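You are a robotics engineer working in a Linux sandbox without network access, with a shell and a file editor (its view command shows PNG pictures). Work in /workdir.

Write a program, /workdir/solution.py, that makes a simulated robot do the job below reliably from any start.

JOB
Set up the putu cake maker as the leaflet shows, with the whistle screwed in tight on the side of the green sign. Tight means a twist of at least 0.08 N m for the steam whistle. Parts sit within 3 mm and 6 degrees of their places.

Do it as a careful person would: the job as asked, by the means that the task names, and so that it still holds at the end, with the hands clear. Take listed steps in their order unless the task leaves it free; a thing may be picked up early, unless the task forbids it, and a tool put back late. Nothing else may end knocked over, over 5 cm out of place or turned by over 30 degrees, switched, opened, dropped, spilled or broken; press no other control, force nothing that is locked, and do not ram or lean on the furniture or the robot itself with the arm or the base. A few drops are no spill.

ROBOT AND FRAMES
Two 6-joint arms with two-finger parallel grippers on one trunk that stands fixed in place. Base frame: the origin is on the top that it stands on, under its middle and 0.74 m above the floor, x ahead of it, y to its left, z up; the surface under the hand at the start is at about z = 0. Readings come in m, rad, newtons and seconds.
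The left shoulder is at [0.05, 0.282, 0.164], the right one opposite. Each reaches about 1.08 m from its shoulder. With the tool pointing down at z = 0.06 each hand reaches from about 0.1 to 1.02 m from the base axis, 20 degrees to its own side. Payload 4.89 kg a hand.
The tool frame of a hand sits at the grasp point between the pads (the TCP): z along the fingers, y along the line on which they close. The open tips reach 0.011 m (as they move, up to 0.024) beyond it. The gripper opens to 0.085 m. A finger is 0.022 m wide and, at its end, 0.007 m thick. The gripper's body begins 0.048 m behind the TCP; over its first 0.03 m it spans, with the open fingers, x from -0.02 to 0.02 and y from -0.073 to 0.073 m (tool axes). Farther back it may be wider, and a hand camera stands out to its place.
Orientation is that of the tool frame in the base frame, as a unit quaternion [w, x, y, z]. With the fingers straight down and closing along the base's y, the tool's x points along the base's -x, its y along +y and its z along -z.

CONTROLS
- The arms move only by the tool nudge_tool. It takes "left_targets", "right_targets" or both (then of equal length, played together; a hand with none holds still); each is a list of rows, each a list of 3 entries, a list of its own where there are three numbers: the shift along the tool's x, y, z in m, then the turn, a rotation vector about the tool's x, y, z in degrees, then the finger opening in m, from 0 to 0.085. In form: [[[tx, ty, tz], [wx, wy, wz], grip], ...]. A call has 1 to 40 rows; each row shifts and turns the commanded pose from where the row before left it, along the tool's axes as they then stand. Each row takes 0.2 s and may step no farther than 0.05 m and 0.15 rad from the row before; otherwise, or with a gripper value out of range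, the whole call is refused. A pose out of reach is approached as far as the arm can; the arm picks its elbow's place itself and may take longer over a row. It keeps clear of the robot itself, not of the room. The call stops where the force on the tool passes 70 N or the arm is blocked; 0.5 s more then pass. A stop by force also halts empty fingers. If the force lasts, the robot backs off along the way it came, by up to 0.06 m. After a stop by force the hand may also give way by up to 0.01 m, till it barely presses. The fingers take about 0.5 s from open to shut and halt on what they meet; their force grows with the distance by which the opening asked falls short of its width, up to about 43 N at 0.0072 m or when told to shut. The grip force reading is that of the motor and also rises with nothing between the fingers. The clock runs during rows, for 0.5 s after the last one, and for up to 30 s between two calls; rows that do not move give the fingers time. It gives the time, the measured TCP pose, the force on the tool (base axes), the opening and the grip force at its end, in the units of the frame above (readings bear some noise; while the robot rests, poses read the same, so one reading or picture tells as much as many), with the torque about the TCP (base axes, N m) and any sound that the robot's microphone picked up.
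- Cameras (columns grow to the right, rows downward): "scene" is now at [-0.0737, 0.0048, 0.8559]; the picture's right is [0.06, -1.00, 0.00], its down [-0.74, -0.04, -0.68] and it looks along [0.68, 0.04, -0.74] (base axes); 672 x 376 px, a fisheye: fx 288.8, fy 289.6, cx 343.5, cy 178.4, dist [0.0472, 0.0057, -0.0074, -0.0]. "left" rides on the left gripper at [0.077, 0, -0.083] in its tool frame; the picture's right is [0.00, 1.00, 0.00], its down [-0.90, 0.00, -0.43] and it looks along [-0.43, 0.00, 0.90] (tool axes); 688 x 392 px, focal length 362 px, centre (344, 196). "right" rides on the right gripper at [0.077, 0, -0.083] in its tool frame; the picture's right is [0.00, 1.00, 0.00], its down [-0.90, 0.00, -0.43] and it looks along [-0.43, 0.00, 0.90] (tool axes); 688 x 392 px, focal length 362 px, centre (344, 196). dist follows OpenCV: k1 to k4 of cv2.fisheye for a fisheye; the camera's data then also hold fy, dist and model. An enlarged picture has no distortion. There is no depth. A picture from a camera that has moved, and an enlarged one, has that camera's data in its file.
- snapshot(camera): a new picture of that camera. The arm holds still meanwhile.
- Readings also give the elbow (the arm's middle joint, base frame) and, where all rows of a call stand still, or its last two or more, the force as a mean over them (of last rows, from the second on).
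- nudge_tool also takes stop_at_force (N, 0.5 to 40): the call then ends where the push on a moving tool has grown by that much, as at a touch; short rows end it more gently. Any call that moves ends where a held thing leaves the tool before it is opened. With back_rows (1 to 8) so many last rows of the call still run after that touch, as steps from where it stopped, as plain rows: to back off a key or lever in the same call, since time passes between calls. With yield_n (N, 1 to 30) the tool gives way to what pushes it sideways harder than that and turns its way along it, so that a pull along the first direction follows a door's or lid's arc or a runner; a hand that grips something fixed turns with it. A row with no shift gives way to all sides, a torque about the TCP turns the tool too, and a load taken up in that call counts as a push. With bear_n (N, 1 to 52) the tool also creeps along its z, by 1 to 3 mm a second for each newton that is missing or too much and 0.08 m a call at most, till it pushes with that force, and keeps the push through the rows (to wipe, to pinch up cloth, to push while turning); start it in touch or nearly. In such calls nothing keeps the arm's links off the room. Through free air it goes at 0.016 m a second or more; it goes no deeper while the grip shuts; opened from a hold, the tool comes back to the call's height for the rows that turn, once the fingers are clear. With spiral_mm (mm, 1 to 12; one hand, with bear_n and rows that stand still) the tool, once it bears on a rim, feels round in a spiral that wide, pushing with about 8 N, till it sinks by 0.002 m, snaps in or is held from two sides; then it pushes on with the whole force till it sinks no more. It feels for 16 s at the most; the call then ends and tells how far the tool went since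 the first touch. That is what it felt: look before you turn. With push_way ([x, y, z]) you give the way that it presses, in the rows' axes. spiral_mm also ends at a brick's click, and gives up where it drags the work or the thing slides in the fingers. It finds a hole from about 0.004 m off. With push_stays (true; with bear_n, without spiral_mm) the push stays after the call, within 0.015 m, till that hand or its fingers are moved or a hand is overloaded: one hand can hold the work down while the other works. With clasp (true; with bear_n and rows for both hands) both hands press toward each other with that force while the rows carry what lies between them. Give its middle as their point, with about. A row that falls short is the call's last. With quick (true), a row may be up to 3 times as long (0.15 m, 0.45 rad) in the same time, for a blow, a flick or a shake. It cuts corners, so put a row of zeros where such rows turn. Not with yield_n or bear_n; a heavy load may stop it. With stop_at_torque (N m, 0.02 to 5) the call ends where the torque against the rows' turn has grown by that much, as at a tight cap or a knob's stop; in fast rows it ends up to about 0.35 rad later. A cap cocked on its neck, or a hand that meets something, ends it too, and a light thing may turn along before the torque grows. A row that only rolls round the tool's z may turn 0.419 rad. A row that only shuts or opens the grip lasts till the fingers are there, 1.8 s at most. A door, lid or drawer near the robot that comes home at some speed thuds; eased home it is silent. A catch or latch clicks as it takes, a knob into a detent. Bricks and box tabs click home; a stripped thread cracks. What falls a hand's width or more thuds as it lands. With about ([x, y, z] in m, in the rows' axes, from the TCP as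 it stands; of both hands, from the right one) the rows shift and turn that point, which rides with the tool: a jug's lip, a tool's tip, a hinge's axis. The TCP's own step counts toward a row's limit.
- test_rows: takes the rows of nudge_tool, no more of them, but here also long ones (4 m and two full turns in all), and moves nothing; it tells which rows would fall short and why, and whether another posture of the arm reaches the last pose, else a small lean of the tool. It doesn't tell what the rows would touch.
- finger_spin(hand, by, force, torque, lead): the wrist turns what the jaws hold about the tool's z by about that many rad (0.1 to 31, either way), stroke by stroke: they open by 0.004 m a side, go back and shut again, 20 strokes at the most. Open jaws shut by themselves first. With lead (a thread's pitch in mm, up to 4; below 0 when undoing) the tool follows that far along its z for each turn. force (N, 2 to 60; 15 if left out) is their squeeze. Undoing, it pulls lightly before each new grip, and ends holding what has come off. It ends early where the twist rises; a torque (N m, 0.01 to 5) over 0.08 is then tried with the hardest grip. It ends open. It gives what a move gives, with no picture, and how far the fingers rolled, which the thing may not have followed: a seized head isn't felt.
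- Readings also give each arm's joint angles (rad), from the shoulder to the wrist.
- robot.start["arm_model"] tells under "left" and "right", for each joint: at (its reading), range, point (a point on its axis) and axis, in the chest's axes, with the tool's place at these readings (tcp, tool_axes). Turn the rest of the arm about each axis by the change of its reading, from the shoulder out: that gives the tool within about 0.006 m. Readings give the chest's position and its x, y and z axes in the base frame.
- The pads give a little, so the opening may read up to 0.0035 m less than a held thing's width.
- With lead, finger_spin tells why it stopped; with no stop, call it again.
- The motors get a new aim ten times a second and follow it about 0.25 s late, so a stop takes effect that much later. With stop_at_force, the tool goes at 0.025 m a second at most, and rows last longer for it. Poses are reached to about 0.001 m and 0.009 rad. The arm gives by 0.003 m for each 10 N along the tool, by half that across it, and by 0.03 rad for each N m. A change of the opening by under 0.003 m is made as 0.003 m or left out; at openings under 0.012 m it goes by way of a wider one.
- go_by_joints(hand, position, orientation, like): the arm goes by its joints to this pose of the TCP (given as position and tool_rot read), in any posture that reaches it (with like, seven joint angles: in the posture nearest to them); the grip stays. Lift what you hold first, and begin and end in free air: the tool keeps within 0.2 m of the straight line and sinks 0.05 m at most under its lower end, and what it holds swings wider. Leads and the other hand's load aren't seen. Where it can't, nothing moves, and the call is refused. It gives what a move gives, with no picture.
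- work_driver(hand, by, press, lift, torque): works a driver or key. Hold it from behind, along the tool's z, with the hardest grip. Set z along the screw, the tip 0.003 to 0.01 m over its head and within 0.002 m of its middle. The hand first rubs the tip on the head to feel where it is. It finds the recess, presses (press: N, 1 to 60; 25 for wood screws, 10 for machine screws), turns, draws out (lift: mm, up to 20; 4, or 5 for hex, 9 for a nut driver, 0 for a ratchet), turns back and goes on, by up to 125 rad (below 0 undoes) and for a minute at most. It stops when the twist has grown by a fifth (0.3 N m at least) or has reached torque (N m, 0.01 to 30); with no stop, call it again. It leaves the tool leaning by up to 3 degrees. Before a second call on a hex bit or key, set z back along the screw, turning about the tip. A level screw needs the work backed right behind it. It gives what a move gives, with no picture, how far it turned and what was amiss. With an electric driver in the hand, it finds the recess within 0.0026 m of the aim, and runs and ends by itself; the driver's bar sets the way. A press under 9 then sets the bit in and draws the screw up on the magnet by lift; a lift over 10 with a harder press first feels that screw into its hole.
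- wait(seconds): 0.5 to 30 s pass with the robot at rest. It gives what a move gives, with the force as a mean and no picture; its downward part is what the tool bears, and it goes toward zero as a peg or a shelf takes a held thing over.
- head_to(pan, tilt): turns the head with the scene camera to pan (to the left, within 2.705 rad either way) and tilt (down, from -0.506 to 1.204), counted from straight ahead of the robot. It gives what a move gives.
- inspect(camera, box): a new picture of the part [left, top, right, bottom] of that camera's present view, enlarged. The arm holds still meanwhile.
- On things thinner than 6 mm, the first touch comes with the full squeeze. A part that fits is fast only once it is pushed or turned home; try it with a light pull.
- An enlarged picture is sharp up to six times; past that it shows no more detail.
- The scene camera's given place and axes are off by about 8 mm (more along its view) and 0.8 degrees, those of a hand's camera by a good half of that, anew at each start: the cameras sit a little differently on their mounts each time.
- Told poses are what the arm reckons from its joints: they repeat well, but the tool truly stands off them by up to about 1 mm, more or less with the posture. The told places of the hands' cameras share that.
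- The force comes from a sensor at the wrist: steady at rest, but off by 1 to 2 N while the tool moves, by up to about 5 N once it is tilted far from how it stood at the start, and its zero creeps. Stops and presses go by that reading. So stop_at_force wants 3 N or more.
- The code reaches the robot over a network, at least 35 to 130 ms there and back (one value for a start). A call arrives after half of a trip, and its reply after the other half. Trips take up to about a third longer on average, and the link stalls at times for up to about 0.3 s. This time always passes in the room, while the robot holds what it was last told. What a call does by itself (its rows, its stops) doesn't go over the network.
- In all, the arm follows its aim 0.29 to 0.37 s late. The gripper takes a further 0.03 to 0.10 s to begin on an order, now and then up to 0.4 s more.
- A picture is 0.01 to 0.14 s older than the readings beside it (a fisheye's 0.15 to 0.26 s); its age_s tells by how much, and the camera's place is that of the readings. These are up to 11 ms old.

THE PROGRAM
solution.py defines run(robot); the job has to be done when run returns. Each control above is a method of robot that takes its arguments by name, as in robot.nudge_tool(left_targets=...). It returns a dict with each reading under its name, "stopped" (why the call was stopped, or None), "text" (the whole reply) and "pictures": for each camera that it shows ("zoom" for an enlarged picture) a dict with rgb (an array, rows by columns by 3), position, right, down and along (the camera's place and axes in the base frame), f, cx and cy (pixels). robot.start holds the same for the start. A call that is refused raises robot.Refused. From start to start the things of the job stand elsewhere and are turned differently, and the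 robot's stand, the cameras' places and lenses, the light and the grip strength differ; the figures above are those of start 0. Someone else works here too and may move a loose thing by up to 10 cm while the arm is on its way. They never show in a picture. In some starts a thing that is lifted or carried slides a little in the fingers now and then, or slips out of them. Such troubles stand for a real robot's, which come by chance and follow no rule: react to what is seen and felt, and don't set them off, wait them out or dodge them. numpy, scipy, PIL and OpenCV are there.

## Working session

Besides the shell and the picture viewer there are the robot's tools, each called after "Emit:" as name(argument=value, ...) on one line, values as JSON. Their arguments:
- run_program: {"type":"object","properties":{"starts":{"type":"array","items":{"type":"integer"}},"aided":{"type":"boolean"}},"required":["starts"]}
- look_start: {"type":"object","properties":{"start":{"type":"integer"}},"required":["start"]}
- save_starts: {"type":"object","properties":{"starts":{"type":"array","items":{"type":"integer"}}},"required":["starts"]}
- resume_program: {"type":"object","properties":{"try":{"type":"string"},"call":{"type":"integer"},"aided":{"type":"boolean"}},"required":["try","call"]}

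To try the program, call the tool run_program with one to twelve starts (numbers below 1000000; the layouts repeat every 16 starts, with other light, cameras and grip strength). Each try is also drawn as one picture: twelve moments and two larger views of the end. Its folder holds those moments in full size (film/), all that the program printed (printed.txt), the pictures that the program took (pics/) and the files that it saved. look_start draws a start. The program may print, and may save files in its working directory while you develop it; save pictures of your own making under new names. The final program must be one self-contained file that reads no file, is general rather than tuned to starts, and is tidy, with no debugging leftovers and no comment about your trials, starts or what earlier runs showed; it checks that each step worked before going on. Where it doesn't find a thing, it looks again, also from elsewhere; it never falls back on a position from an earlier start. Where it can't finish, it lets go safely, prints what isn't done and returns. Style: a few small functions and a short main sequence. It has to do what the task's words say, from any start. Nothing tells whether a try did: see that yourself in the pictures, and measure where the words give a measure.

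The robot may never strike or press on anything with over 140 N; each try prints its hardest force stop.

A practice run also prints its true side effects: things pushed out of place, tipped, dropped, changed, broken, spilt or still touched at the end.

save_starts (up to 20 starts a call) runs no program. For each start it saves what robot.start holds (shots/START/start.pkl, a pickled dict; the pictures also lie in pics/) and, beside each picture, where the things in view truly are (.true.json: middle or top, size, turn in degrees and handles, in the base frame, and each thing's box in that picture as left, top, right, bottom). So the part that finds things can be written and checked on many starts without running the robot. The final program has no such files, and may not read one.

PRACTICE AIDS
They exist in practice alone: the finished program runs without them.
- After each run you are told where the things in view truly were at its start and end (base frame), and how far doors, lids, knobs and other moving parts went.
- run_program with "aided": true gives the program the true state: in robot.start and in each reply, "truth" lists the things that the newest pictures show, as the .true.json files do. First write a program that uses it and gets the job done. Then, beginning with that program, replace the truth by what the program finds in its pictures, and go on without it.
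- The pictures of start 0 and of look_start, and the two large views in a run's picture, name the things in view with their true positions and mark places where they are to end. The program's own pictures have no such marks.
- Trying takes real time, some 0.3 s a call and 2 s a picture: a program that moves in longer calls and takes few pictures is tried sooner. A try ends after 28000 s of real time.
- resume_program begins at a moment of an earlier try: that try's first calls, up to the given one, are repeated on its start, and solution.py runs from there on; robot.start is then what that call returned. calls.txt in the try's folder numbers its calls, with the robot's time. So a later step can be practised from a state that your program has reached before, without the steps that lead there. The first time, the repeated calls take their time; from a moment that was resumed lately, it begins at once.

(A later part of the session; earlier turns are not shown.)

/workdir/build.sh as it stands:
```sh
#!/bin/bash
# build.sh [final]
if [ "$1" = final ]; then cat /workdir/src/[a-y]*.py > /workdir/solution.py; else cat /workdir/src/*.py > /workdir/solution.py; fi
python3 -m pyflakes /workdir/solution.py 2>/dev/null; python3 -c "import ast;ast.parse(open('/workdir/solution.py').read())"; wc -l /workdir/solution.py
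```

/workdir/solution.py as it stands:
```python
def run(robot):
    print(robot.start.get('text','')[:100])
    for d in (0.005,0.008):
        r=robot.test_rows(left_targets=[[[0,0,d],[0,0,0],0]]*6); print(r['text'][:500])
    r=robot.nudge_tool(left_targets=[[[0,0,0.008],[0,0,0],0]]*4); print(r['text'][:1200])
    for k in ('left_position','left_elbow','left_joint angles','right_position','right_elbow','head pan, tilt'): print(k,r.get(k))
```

```bash
cd /workdir && cat src/f_survey.py src/g_plan.py
```

```text
# ---------------------------------------------------------------- finding things

FOUND = 0.35
SPOTS = np.insert([(0.2, -0.15), (0.38, 0.22), (0.38, -0.4), (0.42, -0.1), (0.2, 0.2), (0.22, -0.42), (0.55, -0.4),
                   (0.4, 0.45), (0.1, -0.05), (0.4, -0.62)], 2, 0, 1)
# How high a large thing's origin is, how it may be turned (degrees), and its range in x and in y.
WHERE = {BOARD: ([0], range(-105, -74), (0.2, 0.5), (-0.4, 0.2)),
         LEAFLET: ([0], range(-110, -69, 2), (0.5, 0.8), (-0.5, 0.5)),
         LID: ([0.024], range(0, 180, 4), (0.05, 0.65), (-0.55, 0.4)),
         BOILER: ([0.087], range(0, 180, 4), (0.05, 0.6), (-0.55, 0.4))}


def find_large(bench, views, shape, heights, yaws, xs, ys):
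    """Finds a large thing that stands about level. Adds views from elsewhere as long as it doesn't show."""
    middle, give = [np.mean(xs), np.mean(ys), heights[0]], np.array([1, 1, 1 if heights[0] else 0.01])
    others = [thing for thing in bench.things if thing.shape is not shape]
    guesses = [Thing(shape, pose(middle, yaw * DEG * Z)) for yaw in yaws]
    shifts = grid(np.arange(*xs, 8 * MM), np.arange(*ys, 8 * MM), heights) - middle
    for spot in SPOTS[:7]:
        if len(views) > 1:
            thing = search([view.besides(others) for view in views], guesses, shifts, 8 * MM,
                           12 * MM * give, 0.05 * give[[2, 2, 0]], 8)
            if thing.score > FOUND:
                return thing
        views.append(bench.picture(bench.face(spot, 0.55)))
    raise Trouble(f"the {shape.name} isn't in sight")


def find_again(bench, view, thing):
    """Finds a large thing that has been moved or has fallen."""
    (x, y, z), yaw, views = thing.pose[:3, 3], heading(thing.pose[:3, 0]) / DEG, [view]
    heights, turn = ([0.024, 0.06, 0.097], 90) if thing.shape is LID else ([z], 24)
    thing.pose = find_large(bench, views, thing.shape, heights, yaw + np.arange(-turn, turn, 4),
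                            (x - 0.14, x + 0.14), (y - 0.14, y + 0.14)).pose
    if thing.shape is LID:
        turn_to_hole(views, thing)


def turn_to_hole(views, lid):
    """Gives the lid the one of its two turns that has the whistle's hole where the pictures show a dark spot."""
    def darkness(turn):
        rim, middle = (carried(turn, ring(radius, 0, 0, WHISTLE_HOLE)[0]) for radius in (9, 2))
        return sum(np.log((np.median(view.colours(rim)) + 8) / (np.median(view.colours(middle)) + 8))
                   for view in views if view.shows(rim).all())
    lid.pose = max(lid.pose @ spins(2), key=darkness)


def turn_to_sign(bench):
    """Looks at the boiler's long walls till the green sign shows, and gives it the turn that agrees."""
    boiler, wall = bench.maker, grid(np.arange(-75, 76, 3), [-55], np.arange(-52, -20, 2)) * MM
    for slope in (0.6, 0.6, 1.0, 1.0):
        sign = carried(boiler.pose, wall)
        arm = bench.face(sign.mean(0), 0.35, Z - slope * boiler.pose[:3, 1])
        view = bench.picture(arm).among(bench.things)
        red, green, blue = view.colours(sign)[view.shows(sign)].T
        if np.sum(green > 1.15 * np.maximum(red, blue) + 3) > 0.2 * len(green) + 30:
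            return
        boiler.pose = boiler.pose @ pose(turn=np.pi * Z)
    raise Trouble("the green sign isn't in sight")


def measure(bench, boiler):
    """Fits the boiler's pose closely, as the lid will hide it."""
    arm = bench.face(boiler.pose[:3, 3], 0.3)
    views = [bench.picture(arm, carried(boiler.pose, x * X), 0.16).among(bench.without(boiler)) for x in (-0.08, 0.08)]
    guesses = [Thing(BOILER, boiler.pose @ pose(turn=yaw * DEG * Z)) for yaw in (0, -1.5, 1.5, -3, 3)]
    fit = search(views, guesses, around(15 * MM, 1.5 * MM), 1.5 * MM, 5 * MM, 0.03, 5)
    if fit.score < 0.5:
        raise Trouble("the boiler is no longer where it was")
    boiler.pose = fit.pose


def gone(bench, view, thing):
    """Whether the view shows the thing's place without the thing."""
    view = view.among(bench.without(thing))
    return view.outline(thing)[2] == 1 and refine([view], thing, 2 * MM, 2 * MM, 0.03).score < FOUND


def scan(bench, spot, side=Z):
    """Looks down at a spot and brings up to date which small parts lie around it."""
    arm = bench.face(spot, 0.48, side)
    whole, tried = bench.picture(arm), []
    feet = np.array([arm.base for arm in bench.arms] + [MAST.middle])

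    def within(place, reach):
        return norm((place - spot)[:2]) < reach and norm((place - feet)[:, :2], axis=1).min() > 0.105

    for part in bench.all(*PARTS):
        if within(part.middle, 0.25) and gone(bench, whole, part):
            if not recheck(bench, bench.picture(arm, part.middle, 0.14), part):
                bench.things.remove(part)
    while len(tried) < 16:
        fresh = [place for place in whole.besides(bench.things).strange_places()
                 if within(place, 0.3) and all(norm(place - old) > 0.025 for old in tried)]
        if not fresh:
            return
        tried.append(fresh[0])
        view = bench.picture(arm, fresh[0] + 0.02 * unit(whole.eye - fresh[0]), 0.14)
        part = identify(view.besides(bench.things), fresh[0])
        solid = [thing for thing in bench.things if thing.shape is not BOARD or part.axis[2] < 0.9]
        free = all(between(part, thing) > (-4 if thing.shape in PARTS else -9) * MM for thing in solid)
        if part.score > FOUND and within(part.middle, 0.35) and free:
            bench.things.append(part)


def look_again(bench, spot):
    """Brings up to date what is known of all things around a spot."""
    view = bench.picture(bench.face(spot, 0.48))
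    for thing in [bench.maker, *bench.all(LID)]:
        if gone(bench, view, thing):
            find_again(bench, view, thing)
    scan(bench, spot)


def survey(bench):
    """Finds everything on the table."""
    bench.things, views = [], [bench.picture(arm) for arm in bench.arms]
    views.append(bench.picture(bench.face(SPOTS[0], 0.55)))
    for shape, where in WHERE.items():
        bench.things.append(find_large(bench, views, shape, *where))
    board, _, lid, boiler = bench.things
    turn_to_hole(views, lid)
    for x in (0.28, 0, -0.28):
        with suppress(Trouble):
            scan(bench, carried(board.pose, [x, 0.03, 0]))
    bench.maker = boiler


def recheck(bench, view, thing, reach=15 * MM, likely=()):
    """Fits the thing's pose anew, starting also from other likely poses. Returns whether it is still about there."""
    others, step = bench.without(thing), max(2 * MM, thing.shape.radius / 60)
    guesses, turn = [Thing(thing.shape, T) for T in (*likely, thing.pose)], 0.1 if thing.shape in PARTS else 0.02
    fit = track(view.among(others), guesses, around(reach, step), step, 4 * MM, turn)
    if thing.shape in PARTS and fit.score < 0.45:
        place = view.on_level(view.pixels(thing.middle), thing.skin[:, 2].min())
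        fit = best([polish(view.among(others), fit), identify(view.besides(others), place, [thing.shape], 0.03)])
    thing.pose, thing.score = (fit if fit.score > FOUND else thing).pose, fit.score
    return fit.score > FOUND


# ---------------------------------------------------------------- planning

@dataclass(eq=False)
class Seat:
    """Where a part belongs: its place on a thing, how deep it goes in and how far short of that it may be let go."""
    shape: Shape
    place: np.ndarray
    depth: float
    short: float
    on: Thing
    turns: np.ndarray

    @property
    def poses(self):
        return self.on.pose @ pose(self.place) @ self.turns

    def offset(self, part):
        return self.on.local(part.middle) - self.place - part.shape.middle

    def holds(self, part):
        """Whether the part is in the seat, as far as a picture can tell."""
        slack = 2 if self.shape is WHISTLE else 1
        return np.all(np.abs(self.offset(part)) < np.array([2.5, 2.5, 4]) * MM * slack) and (
            apart(self.poses, part.pose)[1].min() < 10 * DEG * slack)


@dataclass(eq=False)
class Grasp:
    """The tool's pose in a part's frame, and the part's width there."""
    pose: np.ndarray
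    width: float
    cost: float = 0.0


# How high up a part is gripped, how wide it is there, how far the tips may reach past that point (mm), and a cost.
GRIPS = {BOILER: [(-12, 3, 10, 0)], LID: [(14, 22, 10, 0)], WHISTLE: [(47, 19, 14, 0)], NOZZLE: [(33.75, 45, 11, 0)],
         STRAINER: [(11, 27, 5.5, 0), (1, 37, 7, 0.2), (17, 27, 4, 1.5)], MOULD: [(45, 38, 18, 0), (15, 38, 18, 0)]}
BACK, ROOM = pose(-0.08 * Z), 14 * MM


@lru_cache(maxsize=None)
def grasps(shape):
    """All ways to grip a round part across its axis, the lid by its knob and the boiler by a long wall."""
    walls = [turn @ pose(53.5 * MM * Y) @ spin for turn, spin in product(spins(2), repeat=2)]
    found, frames = [], {BOILER: walls, LID: pose(KNOB * MM * Y) @ spins(24)}.get(shape, spins(24))
    for (height, width, bite, cost), less, slant in product(GRIPS[shape], (0, 2.5, 6, 10), range(-165, 181, 15)):
        G = pose(height * MM * Z, slant * DEG * Y) @ DOWN @ pose(((bite - less) * MM - tip(width * MM)) * Z)
        if bite - less >= 3 and between(Thing(hand((width + 2) * MM), frames[0] @ G), Thing(shape, pose())) > 0.6 * MM:
            found += [Grasp(frame @ G, width * MM, cost + 2 * less / bite) for frame in frames]
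    return found


def awkwardness(arm, tools):
    """A cost for each pose of the tool: for its lean, its turn and its reach."""
    tilt = np.arccos(np.clip(-tools[:, 2, 2], -1, 1))
    cost = 0.5 * tilt + 1.5 * tilt ** 2 + 0.1 * (1 + tools[:, 0, 0]) + arm.strain(tools)
    return np.where(tilt < 64 * DEG, cost, np.inf)


class Planner:
    """Weighs up grasps and ways to put a part down, as things stand now."""

    def __init__(self, bench, part=None):
        self.bench, self.known = bench, {}
        self.obstacles = {arm: bench.obstacles(arm, part) for arm in bench.arms}

    def risk(self, arm, tool, opening, load=None):
        """A cost for how near the arm comes to things at this pose and on its ways to and from it."""
        key = arm, opening, (tool.round(4) + 0).tobytes()
            gap = partial(clearance, arm, self.obstacles[arm], opening)
            ways = [(None, tool @ BACK)] + [(load if z > 0.03 else None, shifted(tool, z * Z)) for z in (0.012, 0.04, 0.1)]
            fits = abs(arm.posture(tool)[1]) < 2.6 and gap(None, tool) > 0.8 * MM
            least = min(gap(*way) for way in ways) if fits else 0
            self.known[key] = max(12 * MM / least - 1, 0) + self.bench.doubt(arm, tool) if least > 2 * MM else np.inf

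    def way(self, arm, grasp, seat):
        """The number of the best of the seat's poses for a part held like this, and its cost."""
        tools, load = pose(seat.short * Z) @ seat.poses @ grasp.pose, Thing(seat.shape, inverse(grasp.pose))
        ways = by_cost(awkwardness(arm, tools), lambda k: self.risk(arm, tools[k], grasp.width + 8 * MM, load))
        return next(ways, (None, np.inf))

    def grasp(self, part, seat):
        """The arm and the grasp that best take the part to the seat, if any does."""
        choices = grasps(part.shape)
        tools = part.pose @ np.array([grasp.pose for grasp in choices])
        upright = (-seat.poses[:, 2] @ inverse(part.pose) @ tools[:, :, 2].T).max(0)
        extra = [grasp.cost for grasp in choices] + np.where(upright > np.cos(64 * DEG), 2 * (1 - upright), np.inf)
        options = list(product(self.bench.arms, range(len(choices))))

        def surcharge(k):
            arm, n = options[k]
            risk = self.risk(arm, tools[n], choices[n].width + ROOM)
            return risk + self.way(arm, choices[n], seat)[1] if risk < np.inf else risk

        costs = np.concatenate([awkwardness(arm, tools) + extra for arm in self.bench.arms])
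        for k, _ in by_cost(self.bench.varied(costs), surcharge):
            return options[k][0], choices[options[k][1]]
        return None


def seats_on(maker):
    """The seats on the lid, in the leaflet's order."""
    either_end = np.concatenate([spins(24), spins(24) @ pose(60 * MM * Z, np.pi * X)])
    rows = (NOZZLE, -14, 14, 6, spins(24)), (STRAINER, 14, 11, 7.5, spins(24)), (MOULD, 16, 20, 5, either_end)
    return [Seat(WHISTLE, np.array([0, WHISTLE_HOLE, -9]) * MM, 9 * MM, 6 * MM, maker, spins(24))] + [
        Seat(shape, np.array([x, 0, z]) * MM, depth * MM, short * MM, maker, turns)
        for shape, z, depth, short, turns in rows for x in HOLES]


def roomy_place(bench, boiler):
    """The nearest place to drag the boiler to where it is well on the board and no shoulder can meet the maker."""
    def gaps(shape, frame, points):
        near = points[norm(points - frame[:3, 3], axis=1) < 0.35]
        return Thing(shape, frame).distance(near - shifts[..., None, :]).min(-1, initial=1)

    board, = bench.all(BOARD)
    flat = pose([*boiler.pose[:2, 3], 87 * MM], heading(boiler.pose[:3, 0]) * Z)
    shifts = spins(36)[:, None, :3, 0] * np.arange(0, 0.16, 5 * MM)[:, None]
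    sweeps = np.concatenate([arm.base + SHOULDER * spins(72)[:, :3, 0] for arm in bench.arms])
    shoulders = np.min([gaps(assembled(seats_on(boiler)), T @ pose(3 * MM * Z), sweeps) for T in flat @ spins(2)], 0)
    room = np.min([gaps(BOILER, flat, thing.skin) for thing in bench.on_board(boiler) + [MAST]], 0)
    places = board.local(flat[:3, 3] + shifts)
    costs = norm(shifts, axis=-1) + sum(weight * np.maximum(lack, 0) for weight, lack in (
        (20, 0.092 - shoulders), (5, np.abs(places[..., 1]) - 0.135), (1, 0.025 - room)))
    costs[np.minimum.accumulate(room, 1) < min(10 * MM, room[0, 0] - MM)] = np.inf
    turn = pose(turn=turn_of(inverse(board.pose) @ flat))
    return Seat(BOILER, places.reshape(-1, 3)[costs.argmin()], 0, 0, board, turn[None])


def resting_places(bench, part):
    """Free places on the board where the part can be stood, or else laid."""
    board, = bench.all(BOARD)
    spots = grid(np.arange(-380, 381, 20), np.arange(-120, 121, 20), [12]) * MM
    above = carried(board.pose, spots) + 0.04 * Z
    room = np.min([thing.distance(above) + 0.03 * (thing.shape in PARTS) for thing in bench.on_board(part)], 0)
    merit = np.minimum(room, 0.085) - 0.2 * norm(above - [0.4, -0.05, 0.05], axis=1)
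    for tilt in [tilt for tilt in RESTS[part.shape] if tilt < angle(part.axis, Z) / DEG + 10]:
        lying = pose(turn=tilt * DEG * Y) @ pose(-part.shape.middle)
        lying = shifted(lying, -Thing(part.shape, lying).skin[:, 2].min() * Z)
        turns = (spins(12 if tilt else 1)[:, None] @ lying @ spins(24)).reshape(-1, 4, 4)
        yield Seat(part.shape, spots[merit.argmax()], 0, 3 * MM, board, turns)
```

```bash
cd /workdir && cat src/h_steps.py src/i_job.py src/y_run.py src/z_debug.py
```

```text
# ---------------------------------------------------------------- taking and placing

def close_in(arm, goal):
    """Moves the open fingers forward to the goal, unless they touch something."""
    arm.move(goal @ pose(-0.045 * Z))
    if arm.feel(goal, 0.005, 5):
        arm.move(goal @ BACK)
        raise Trouble("the fingers met something")


def reach_for(bench, part, choose):
    """Brings open fingers around the part, looking at it anew on the way. Returns the arm and its grasp."""
    for _ in range(4):
        arm, grasp = choose()
        arm.opening, expected = grasp.width + ROOM, part.pose
        bench.travel(arm, part.pose @ grasp.pose @ (BACK @ BACK if part.shape is BOILER else BACK))
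        if not recheck(bench, bench.picture(arm, part.middle, 2 * part.shape.radius + 0.05), part):
            raise Trouble(f"the {part.shape.name} is no longer where it was")
        goal = part.pose @ grasp.pose
        near = np.all(np.less(apart(part.pose, expected), (12 * MM, 8 * DEG)))
        if near and Planner(bench, part).risk(arm, goal, arm.opening) < np.inf and bench.reaches(arm, goal):
            close_in(arm, goal)
            return arm, grasp
    raise Trouble(f"the {part.shape.name} doesn't look the same twice")


def grip(bench, part, seat):
    """Grips the part so that it can go to the seat. Returns the arm."""
    def choose():
        if plan := Planner(bench, part).grasp(part, seat):
            return plan
        raise Trouble(f"there is no way to grip the {part.shape.name}")

    arm, grasp = reach_for(bench, part, choose)
    arm.set_fingers(0)
    if abs(arm.width - grasp.width) > min(4 * MM, 0.6 * grasp.width):
        let_go(arm, grasp.width + ROOM)
        raise Trouble(f"the fingers missed the {part.shape.name}")
    return arm


def take(bench, part, seat):
    """Picks up the part so that it can go to the seat. Returns the arm."""
    arm = grip(bench, part, seat)
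    bench.things.remove(part)
    arm.load, arm.grip = Thing(part.shape, inverse(arm.tool) @ part.pose), arm.width
    arm.move(shifted(arm.tool, 0.05 * Z), 0.015)
    return arm


def let_go(arm, opening):
    arm.set_fingers(opening)
    arm.load = None
    arm.move(arm.tool @ BACK, 0.02)


def check_load(arm, view):
    """Fits the load's pose in the fingers anew, as it may have slid."""
    view.covers = [cover for cover in view.covers if cover.shape is not arm.load.shape]
    held, steps = arm.held, np.arange(-16, 17, 1.5) * MM
    guesses = [Thing(held.shape, turned(held.pose, a * DEG * arm.tool[:3, 1], arm.tool[:3, 3])) for a in (0, -9, 9)]
    fit = track(view, guesses, grid(steps, [0], steps) @ arm.tool[:3, :3].T, 1.5 * MM, 3 * MM, 0.05)
    fit = polish(view, fit) if fit.score < 0.42 else fit
    if fit.score < 0.8 * FOUND:
        raise Trouble(f"the {held.shape.name} doesn't show in the fingers")
    arm.load.pose = inverse(arm.tool) @ fit.pose


def put(bench, arm, seat):
    """Lowers the load into the seat and lets go once it rests there. Returns the part, unless there is no way."""
    def above(height):
        return shifted(seat.poses[k] @ inverse(arm.load.pose), height * seat.on.axis)

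    def lacking():
        return (arm.tool - above(0))[:3, 3] @ seat.on.axis

    for _ in range(3):
        k, _ = Planner(bench).way(arm, Grasp(inverse(arm.load.pose), arm.grip), seat)
        if k is None:
            break
        bench.travel(arm, above(seat.depth + 0.035))
        view = bench.picture(arm, carried(seat.poses[k], 0.03 * Z), 2 * seat.shape.radius + 0.09)
        if seat.on.shape not in (BOARD, BOILER) and not recheck(bench, view, seat.on):
            raise Trouble("the maker is no longer where it was")
        check_load(arm, view)
        if Planner(bench).risk(arm, above(seat.short), arm.grip) < np.inf and bench.reaches(arm, above(0)):
            arm.move(above(seat.depth + 5 * MM), 0.015)
            arm.move(above(seat.depth + 4 * MM))
            touched = arm.feel(above(-5 * MM), 0.001, 4)
            if seat.short < lacking() < seat.depth + 3 * MM:
                arm.wiggle(-seat.on.axis)
            if not touched or lacking() > seat.short:
                arm.move(above(seat.depth + 0.02), 0.015)
                raise Trouble(f"the {seat.shape.name} doesn't go in")
            bench.things.append(arm.held)
            let_go(arm, arm.grip + 8 * MM)
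            return bench.things[-1]
    return None


def sits(bench, arm, part, seat):
    """Looks whether the part sits in its seat."""
    view = bench.picture(arm, part.middle, 2 * part.shape.radius + 0.08)
    if seat.shape is not LID:
        recheck(bench, view, seat.on, 6 * MM)
    seated = seat.poses[apart(seat.poses, part.pose)[1].argmin()]
    return recheck(bench, view, part, 8 * MM, [seated]) and seat.holds(part)


def screw_in(bench, whistle, seat):
    """Grips the whistle in line with its hole and turns it till it is tight."""
    height = seat.on.local(whistle.pose[:3, 3])[2] - seat.place[2] + 33 * MM + tip(19 * MM)
    planner, grasp = Planner(bench, whistle), Grasp(pose(height * Z) @ DOWN, 19 * MM)
    arm = min(bench.arms, key=lambda arm: planner.way(arm, grasp, seat)[1] - apart(arm.tool, arm.home)[0])
    k, arm.opening = planner.way(arm, grasp, seat)[0], grasp.width + ROOM
    if k is None:
        raise Trouble("there is no way to turn the whistle")
    bench.travel(arm, seat.poses[k] @ grasp.pose @ BACK)
    if not recheck(bench, bench.picture(arm, seat.poses[k][:3, 3], 0.16), seat.on):
        raise Trouble("the maker is no longer where it was")
    close_in(arm, seat.poses[k] @ grasp.pose)
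    tight = any(arm.spin() for _ in range(6))
    let_go(arm, grasp.width + ROOM)
    whistle.pose = seat.poses[k]
    if not (sits(bench, arm, whistle, seat) and tight and (whistle.pose - seat.poses[k])[:3, 3] @ seat.on.axis < 2.5 * MM):
        raise Trouble("the whistle isn't screwed home")


# ---------------------------------------------------------------- the job

def candidates(bench, seat):
    """The loose parts for this seat, with those on the maker first. Looks for more if there are none."""
    for side, spot in product((Z, Z - 0.6 * X), [seat.poses[0][:3, 3], *SPOTS]):
        if parts := bench.all(seat.shape):
            return sorted(parts, key=lambda part: (part.score < FOUND, bench.maker.distance(part.middle) > 0.04,
                                                   part.axis[2] < 0.9, norm(seat.offset(part))))
        with suppress(Trouble):
            scan(bench, spot, side)
    raise Defeat(f"a {seat.shape.name} is nowhere in sight")


def fetch(bench, seat):
    """Picks up a part for the seat, or else to put it where it is easier to take. Returns the arm."""
    parts = candidates(bench, seat)
    for part in parts:
        for target in chain([seat], resting_places(bench, part)):
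            if Planner(bench, part).grasp(part, target):
                return take(bench, part, target)
    raise Trouble(f"there is no way to grip a {seat.shape.name}")


def set_down(bench, arm):
    """Puts the load on a free place of the board."""
    if not any(put(bench, arm, rest) for rest in resting_places(bench, arm.held)):
        raise Trouble(f"there is no place for the {arm.load.shape.name}")


def bring(bench, seat):
    """Brings a part to the seat, by way of the board if need be, and sees that it sits there. Returns the part."""
    there = [] if bench.holder() else [part for part in candidates(bench, seat) if norm(seat.offset(part)) < 0.025]
    if there and sits(bench, bench.face(there[0].middle, 0.25), there[0], seat):
        return there[0]
    if seat.shape is LID and not there:
        measure(bench, seat.on)
    for _ in range(5):
        arm = bench.holder() or fetch(bench, seat)
        if part := put(bench, arm, seat):
            if sits(bench, arm, part, seat):
                return part
            raise Trouble(f"the {seat.shape.name} doesn't sit")
        set_down(bench, arm)
    raise Trouble(f"no arm gets the {seat.shape.name} to its place")


def fill(bench, seat):
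    """Fits a part in the seat. From then on it counts as a piece of the maker."""
    part = bring(bench, seat)
    if seat.shape is WHISTLE:
        screw_in(bench, part, seat)
    if seat.shape is LID:
        bench.maker.pose = part.pose
    bench.things.remove(part)
    bench.set_filled(bench.filled + [seat] * (seat.shape is not LID))


def make_room(bench):
    """If the boiler stands near a shoulder or on the board's edge, drags it clear."""
    boiler, seat = bench.maker, roomy_place(bench, bench.maker)
    if norm(seat.poses[0][:2, 3] - boiler.pose[:2, 3]) > 7 * MM:
        arm = grip(bench, boiler, seat)
        hold = inverse(arm.tool) @ boiler.pose
        stopped = arm.feel(seat.poses[0] @ inverse(hold), 0.008, 20)
        boiler.pose = arm.tool @ hold
        let_go(arm, 0.02)
        if stopped:
            raise Trouble("the boiler doesn't slide")


def review(bench):
    """Looks at each mould once more, and reopens its seat if it has left it."""
    for seat in [seat for seat in bench.filled if seat.shape is MOULD]:
        mould, others = Thing(MOULD, seat.poses[0]), [other for other in bench.filled if other is not seat]
        arm = bench.face(mould.middle, 0.28)
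        bench.set_filled(others)
        if sits(bench, arm, mould, seat):
            bench.set_filled(others + [seat])


def recover(bench):
    """Frees the arm that was at work and looks where things are now."""
    arm = max(bench.arms, key=lambda arm: apart(arm.tool, arm.home)[0])
    spot = carried(arm.tool, 0.05 * Z) * [1, 1, 0]
    arm.move(shifted(arm.tool, 0.04 * Z), 0.015)
    if arm.load and arm.width < arm.grip - 5 * MM:
        bench.things += [Thing(LID, pose(spot + 0.024 * Z))] * (arm.load.shape is LID)
        arm.load = None
    arm.set_fingers(0 if arm.load else OPEN)
    if bench.maker:
        look_again(bench, spot)


def persist(bench, step, *arguments):
    """Takes a step, and after each mishap looks round and takes it again."""
    bench.dead_ends = []
    for bench.mishaps in range(8):
        try:
            return step(bench, *arguments)
        except bench.troubles as trouble:
            print(f"Mishap: {(reason := trouble)}.")
            with suppress(*bench.troubles):
                recover(bench)
    raise Defeat(reason)


def get_ready(bench):
    """Raises the arms and calibrates their cameras, against another background if need be."""
    for arm in bench.arms:
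        arm.move(shifted(arm.tool, (arm.home[2, 3] - 0.08 - arm.tool[2, 3]) * Z))
    for arm in bench.arms:
        bench.travel(arm, arm.home)
        arm.move(arm.home @ pose(turn=0.3 * np.sin(2 * bench.mishaps) * Z))
        arm.calibrate()


def set_up(bench):
    persist(bench, make_room)
    persist(bench, turn_to_sign)
    persist(bench, fill, Seat(LID, 3 * MM * Z, 10 * MM, 4.5 * MM, bench.maker, spins(1)))
    seats = seats_on(bench.maker)
    for _ in range(3):
        for seat in seats:
            if seat not in bench.filled:
                persist(bench, fill, seat)
        persist(bench, review)
        if len(bench.filled) == len(seats):
            return
    raise Defeat("the parts don't stay in their places")

def withdraw(bench, arm):
    """Empties the hand, on a free place or else on what lies below it, and parks the arm."""
    with suppress(*bench.troubles):
        if arm.load:
            set_down(bench, arm)
    with suppress(*bench.troubles):
        if arm.load:
            arm.feel(shifted(arm.tool, -arm.tool[2, 3] * Z), 0.025, 4)
            let_go(arm, arm.grip + ROOM)
        bench.park(arm)


def run(robot):
    bench = Bench(robot)
    try:
        persist(bench, get_ready)
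        persist(bench, survey)
        set_up(bench)
        print("The putu cake maker is set up.")
    except Defeat as reason:
        print(f"Not done: {reason}. On the lid so far: {[seat.shape.name for seat in bench.filled]}.")
    for arm in sorted(bench.arms, key=lambda arm: not arm.load):
        withdraw(bench, arm)


# ================================================================ development only
import pickle, time, builtins, traceback
T0 = time.time(); LOG = []; CALLS = [0]; TRUTH = [None]; SPY = [None]; TXT = []; EVENTS = []
def note(*a):
    TXT.append('c%d t%.0f p%d ' % (CALLS[0], SPY[0].t if SPY[0] else 0, len(LOG) - 1) + ' '.join(str(x) for x in a))
def print(*a):
    note('##', *a); EVENTS.append('c%d p%d ' % (CALLS[0], len(LOG) - 1) + ' '.join(map(str, a)).replace('Mishap: ', '').replace('the ', '').replace('; commanded pose is now measured one', '').replace(' arm was stopped:', '').replace('stopped in ', ''))
def show(t):
    return "%s %s tilt %.0f yaw %.1f score %.2f" % (t.shape.name, (t.middle * 1e3).round(1), angle(t.axis, Z) / DEG, heading(t.pose[:3, 0]) / DEG, t.score)
def vs_truth(t):
    c = [u for u in TRUTH[0] or [] if t.shape.name.replace('maker', 'lid') in u['name'] and 'leaflet' not in u['name']]
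    if not c: return ''
    m = carried(t.pose, LID.middle) if t.shape.name == 'maker' else t.middle
    u = min(c, key=lambda u: norm(m - u['centre']))
    return 'err %s (true tilt %d)' % (((m - u['centre']) * 1e3).round(1), u['tilt'])
def pack(t):
    return (t.shape.name, t.pose, t.score) + (([(s.shape.name, s.place) for s in BENCH[0].filled],) if t.shape.name == 'maker' else ())
BENCH = [None]
_picture = Bench.picture
def picture(self, arm, about=None, size=None):
    BENCH[0] = self
    v = _picture(self, arm, about, size)
    o = self.other(arm)
    LOG.append(dict(png=cv2.imencode('.png', v.rgb[:, :, ::-1])[1], camera=v.camera, f=v.f, centre=v.centre, side=arm.side, tool=arm.tool, width=arm.width,
                    load=pack(arm.load) if arm.load else None, other=(o.tool, o.width), about=about, size=size, things=[pack(t) for t in self.things], fits=[], call=CALLS[0], truth=TRUTH[0]))
    return v
Bench.picture = picture
def wrap(name, after=None, before=None):
    f = globals()[name]
    def g(*a, **k):
        s = before(*a, **k) if before else None
        try:
            r = f(*a, **k)
        except Trouble as e:
            note(name, 'raised', e); raise
        if after: after(r, s, *a, **k)
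        return r
    globals()[name] = g
def fitted(t):
    if LOG: LOG[-1]['fits'].append(pack(t))
wrap('identify', lambda r, s, view, place, *a: (fitted(r), note('identify', (place * 1e3).round(), '->', show(r), vs_truth(r))))
wrap('find_again', before=lambda bench, view, thing: note('find again', thing.shape.name))
wrap('measure', lambda r, s, bench, t: (fitted(t), note('measure', show(t), vs_truth(t))))
def wrapm(name):
    f = getattr(Arm, name)
    def g(arm, *a, **k):
        T = arm.tool; r = f(arm, *a, **k)
        if arm.load: note('  ', name, 'went', ((arm.tool - T)[:3, 3] * 1e3).round(1), 'short of goal', ((arm.tool - a[0])[:3, 3] * 1e3).round(1) if name == 'feel' else SPY[0].text, arm.force)
        return r
    setattr(Arm, name, g)
wrapm('feel'); wrapm('wiggle')
wrap('find_large', lambda r, s, *a: (fitted(r), note('large', show(r), vs_truth(r))))
wrap('recheck', lambda r, s, bench, view, thing, *a: (fitted(thing), note('recheck', r, show(thing), 'moved', ((thing.pose - s)[:3, 3] * 1e3).round(1), '%.1f deg' % (apart(thing.pose, s)[1] / DEG), vs_truth(thing))), lambda bench, view, thing, *a: thing.pose)
def after_load(r, s, arm, view):
    t = arm.burden(arm.tool, 0, arm.load)[1]; t.score = rated([view], t).score; fitted(t)
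    note('load', show(t), 'slid', ((carried(arm.load.pose, t.shape.middle) - carried(s, t.shape.middle)) * 1e3).round(1), '%.1f deg' % (angle(arm.load.axis, s[:3, 2]) / DEG), vs_truth(t))
wrap('check_load', after_load, lambda arm, view: arm.load.pose.copy())
wrap('reach_for', lambda r, s, bench, part, choose: note('reached', r[0].side, 'lean %.0f' % (angle(r[0].tool[:3, 2], -Z) / DEG), 'grasp', (r[1].pose[:3, 3] * 1e3).round(1), 'slant %.0f' % (angle(r[1].pose[:3, 2], -Z) / DEG), 'w', r[1].width))
wrap('take', lambda r, s, *a: note('took', r.load.shape.name, 'grip %.1f -> %.1f' % (r.grip * 1e3, r.width * 1e3)))
wrap('put', lambda r, s, bench, arm, seat: note('put', seat.shape.name, 'REST' if not seat.depth else '', (seat.place * 1e3).round(), None if r is None else ((r.pose - seat.poses[0])[:3, 3] * 1e3).round(1)))
wrap('sits', lambda r, s, bench, arm, part, seat: note('sits', r, ((part.middle - carried(seat.poses[0], part.shape.middle)) * 1e3).round(1), '%.1f deg' % (angle(part.axis, seat.on.axis) / DEG)))
wrap('scan', lambda r, s, bench, spot, *a: note('scanned', (spot * 1e3).round(), ''.join(sorted(t.shape.name[0] for t in bench.all(*PARTS)))))
wrap('survey', lambda r, s, bench: [note('   ', show(t)) for t in bench.things])
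wrap('review', before=lambda bench: note('======== review'))
wrap('fill', before=lambda bench, seat: note('======== fill', seat.shape.name))
DROPS, MAXDROPS, SEED, MAXEVENTS, MAXTIME = {}, 0, 0, 9, 4000
class Spy:
    def __init__(s, robot): s.r = robot; s.start = robot.start; s.Refused = robot.Refused; s.t = 0; SPY[0] = s; s.drops = 0; s.rng = np.random.default_rng(int(robot.start['pictures']['scene']['rgb'].sum()) + SEED)
    def __getattr__(s, name):
        def call(**k):
            if len(EVENTS) > MAXEVENTS + s.drops or time.time() - T0 > MAXTIME: raise RuntimeError('dev limit')
            dropped = False
            key = 'left_targets' if 'left_targets' in k else 'right_targets'
            if name == 'nudge_tool' and len(k) == 1 and BENCH[0] and (a := BENCH[0].holder()) and a.side in key and len(k[key]) > 8 and s.drops < MAXDROPS and s.rng.random() < DROPS.get(a.load.shape.name, 0):
                n = int(s.rng.integers(1, min(len(k[key]), 12))); s.drops += 1; dropped = True
                k = {key: k[key][:n] + [[k[key][n][0], k[key][n][1], a.grip + 0.012]] + [[[0, 0, 0], [0, 0, 0], a.grip + 0.012]] * 2 + [[[0, 0, 0], [0, 0, 0], 0]] * 2}
            r = getattr(s.r, name)(**k)
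            if dropped: r = dict(r, stopped='TESTDROP ' + a.load.shape.name)
            CALLS[0] += 1; s.t = r.get('t', s.t); TRUTH[0] = r.get('truth')
            if name == 'test_rows' and 'every row is in reach' not in r['text']: note('  test_rows:', r['text'][:300])
            side = k.get('hand') or ('left' if 'left_targets' in k else 'right')
            s.text = ' '.join(l for l in r['text'].split('\n') if not l.startswith(('left_', 'right_', 'chest', 'head', 't:')))[:260]
            if r.get('stopped') and 'as much as was asked' not in r['stopped']: note('  ', name, 'stopped:', r['stopped'], r[side + '_ft_force'], r[side + '_ft_torque'])
            if name == 'finger_spin': note('  spin', s.text, r[side + '_position'], r[side + '_grip_width'])
            for key in r:
                if 'sound' in key and r[key]: print(key, r[key])
            return r
        return call
_run = run
def run(robot):
    t0 = time.time(); c0 = time.process_time(); spy = Spy(robot)
    try:
        _run(spy)
    except Exception:
        builtins.print(traceback.format_exc()[-500:] if 'dev limit' not in traceback.format_exc()[-30:] else 'DEV LIMIT')
    finally:
        builtins.print('; '.join(EVENTS)[:900])
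        builtins.print('real %.0f s, cpu %.0f s, sim %.0f s, calls %d, pictures %d' % (time.time() - t0, time.process_time() - c0, spy.t, CALLS[0], len(LOG)))
        pickle.dump(LOG, open('log.pkl', 'wb')); open('log.txt', 'w').write('\n'.join(TXT) + '\n')
```

```bash
cd /workdir && ./build.sh && OMP_NUM_THREADS=1 timeout 550 python3 kin.py 4 14 2>&1 | tail -20
```

```text
1597 /workdir/solution.py
4 bR(4/4)>0 lR(0/0)>0 wR(0/14)>14>0 nR(0/0)>0 nR(0/0)>0 nL(0/0)>0 nR(60/32)>30 sR(0/0)>0 sR(0/0)>0 sL(0/0)>0 sL(0/0)>0 mR(0/29)>29 mR(0/0)>0 mR(0/0)>0 mR(0/0)>0 cpu 42 sim 374
14 bR(3/3)>0 lR(0/0)>0 wR(0/14)>14>0 nR(0/0)>0 nR(0/14)>14 nR(48/33)>14 nL(60/17)>45 sR(0/0)>0 sL(0/14) REST>14 sR(0/0)>0 sL(0/0)>0 sL(0/0)>0 mR(0/29)>29 mR(0/0)>0 mR(0/0)>0 mR(0/14)>14 cpu 48 sim 427
```

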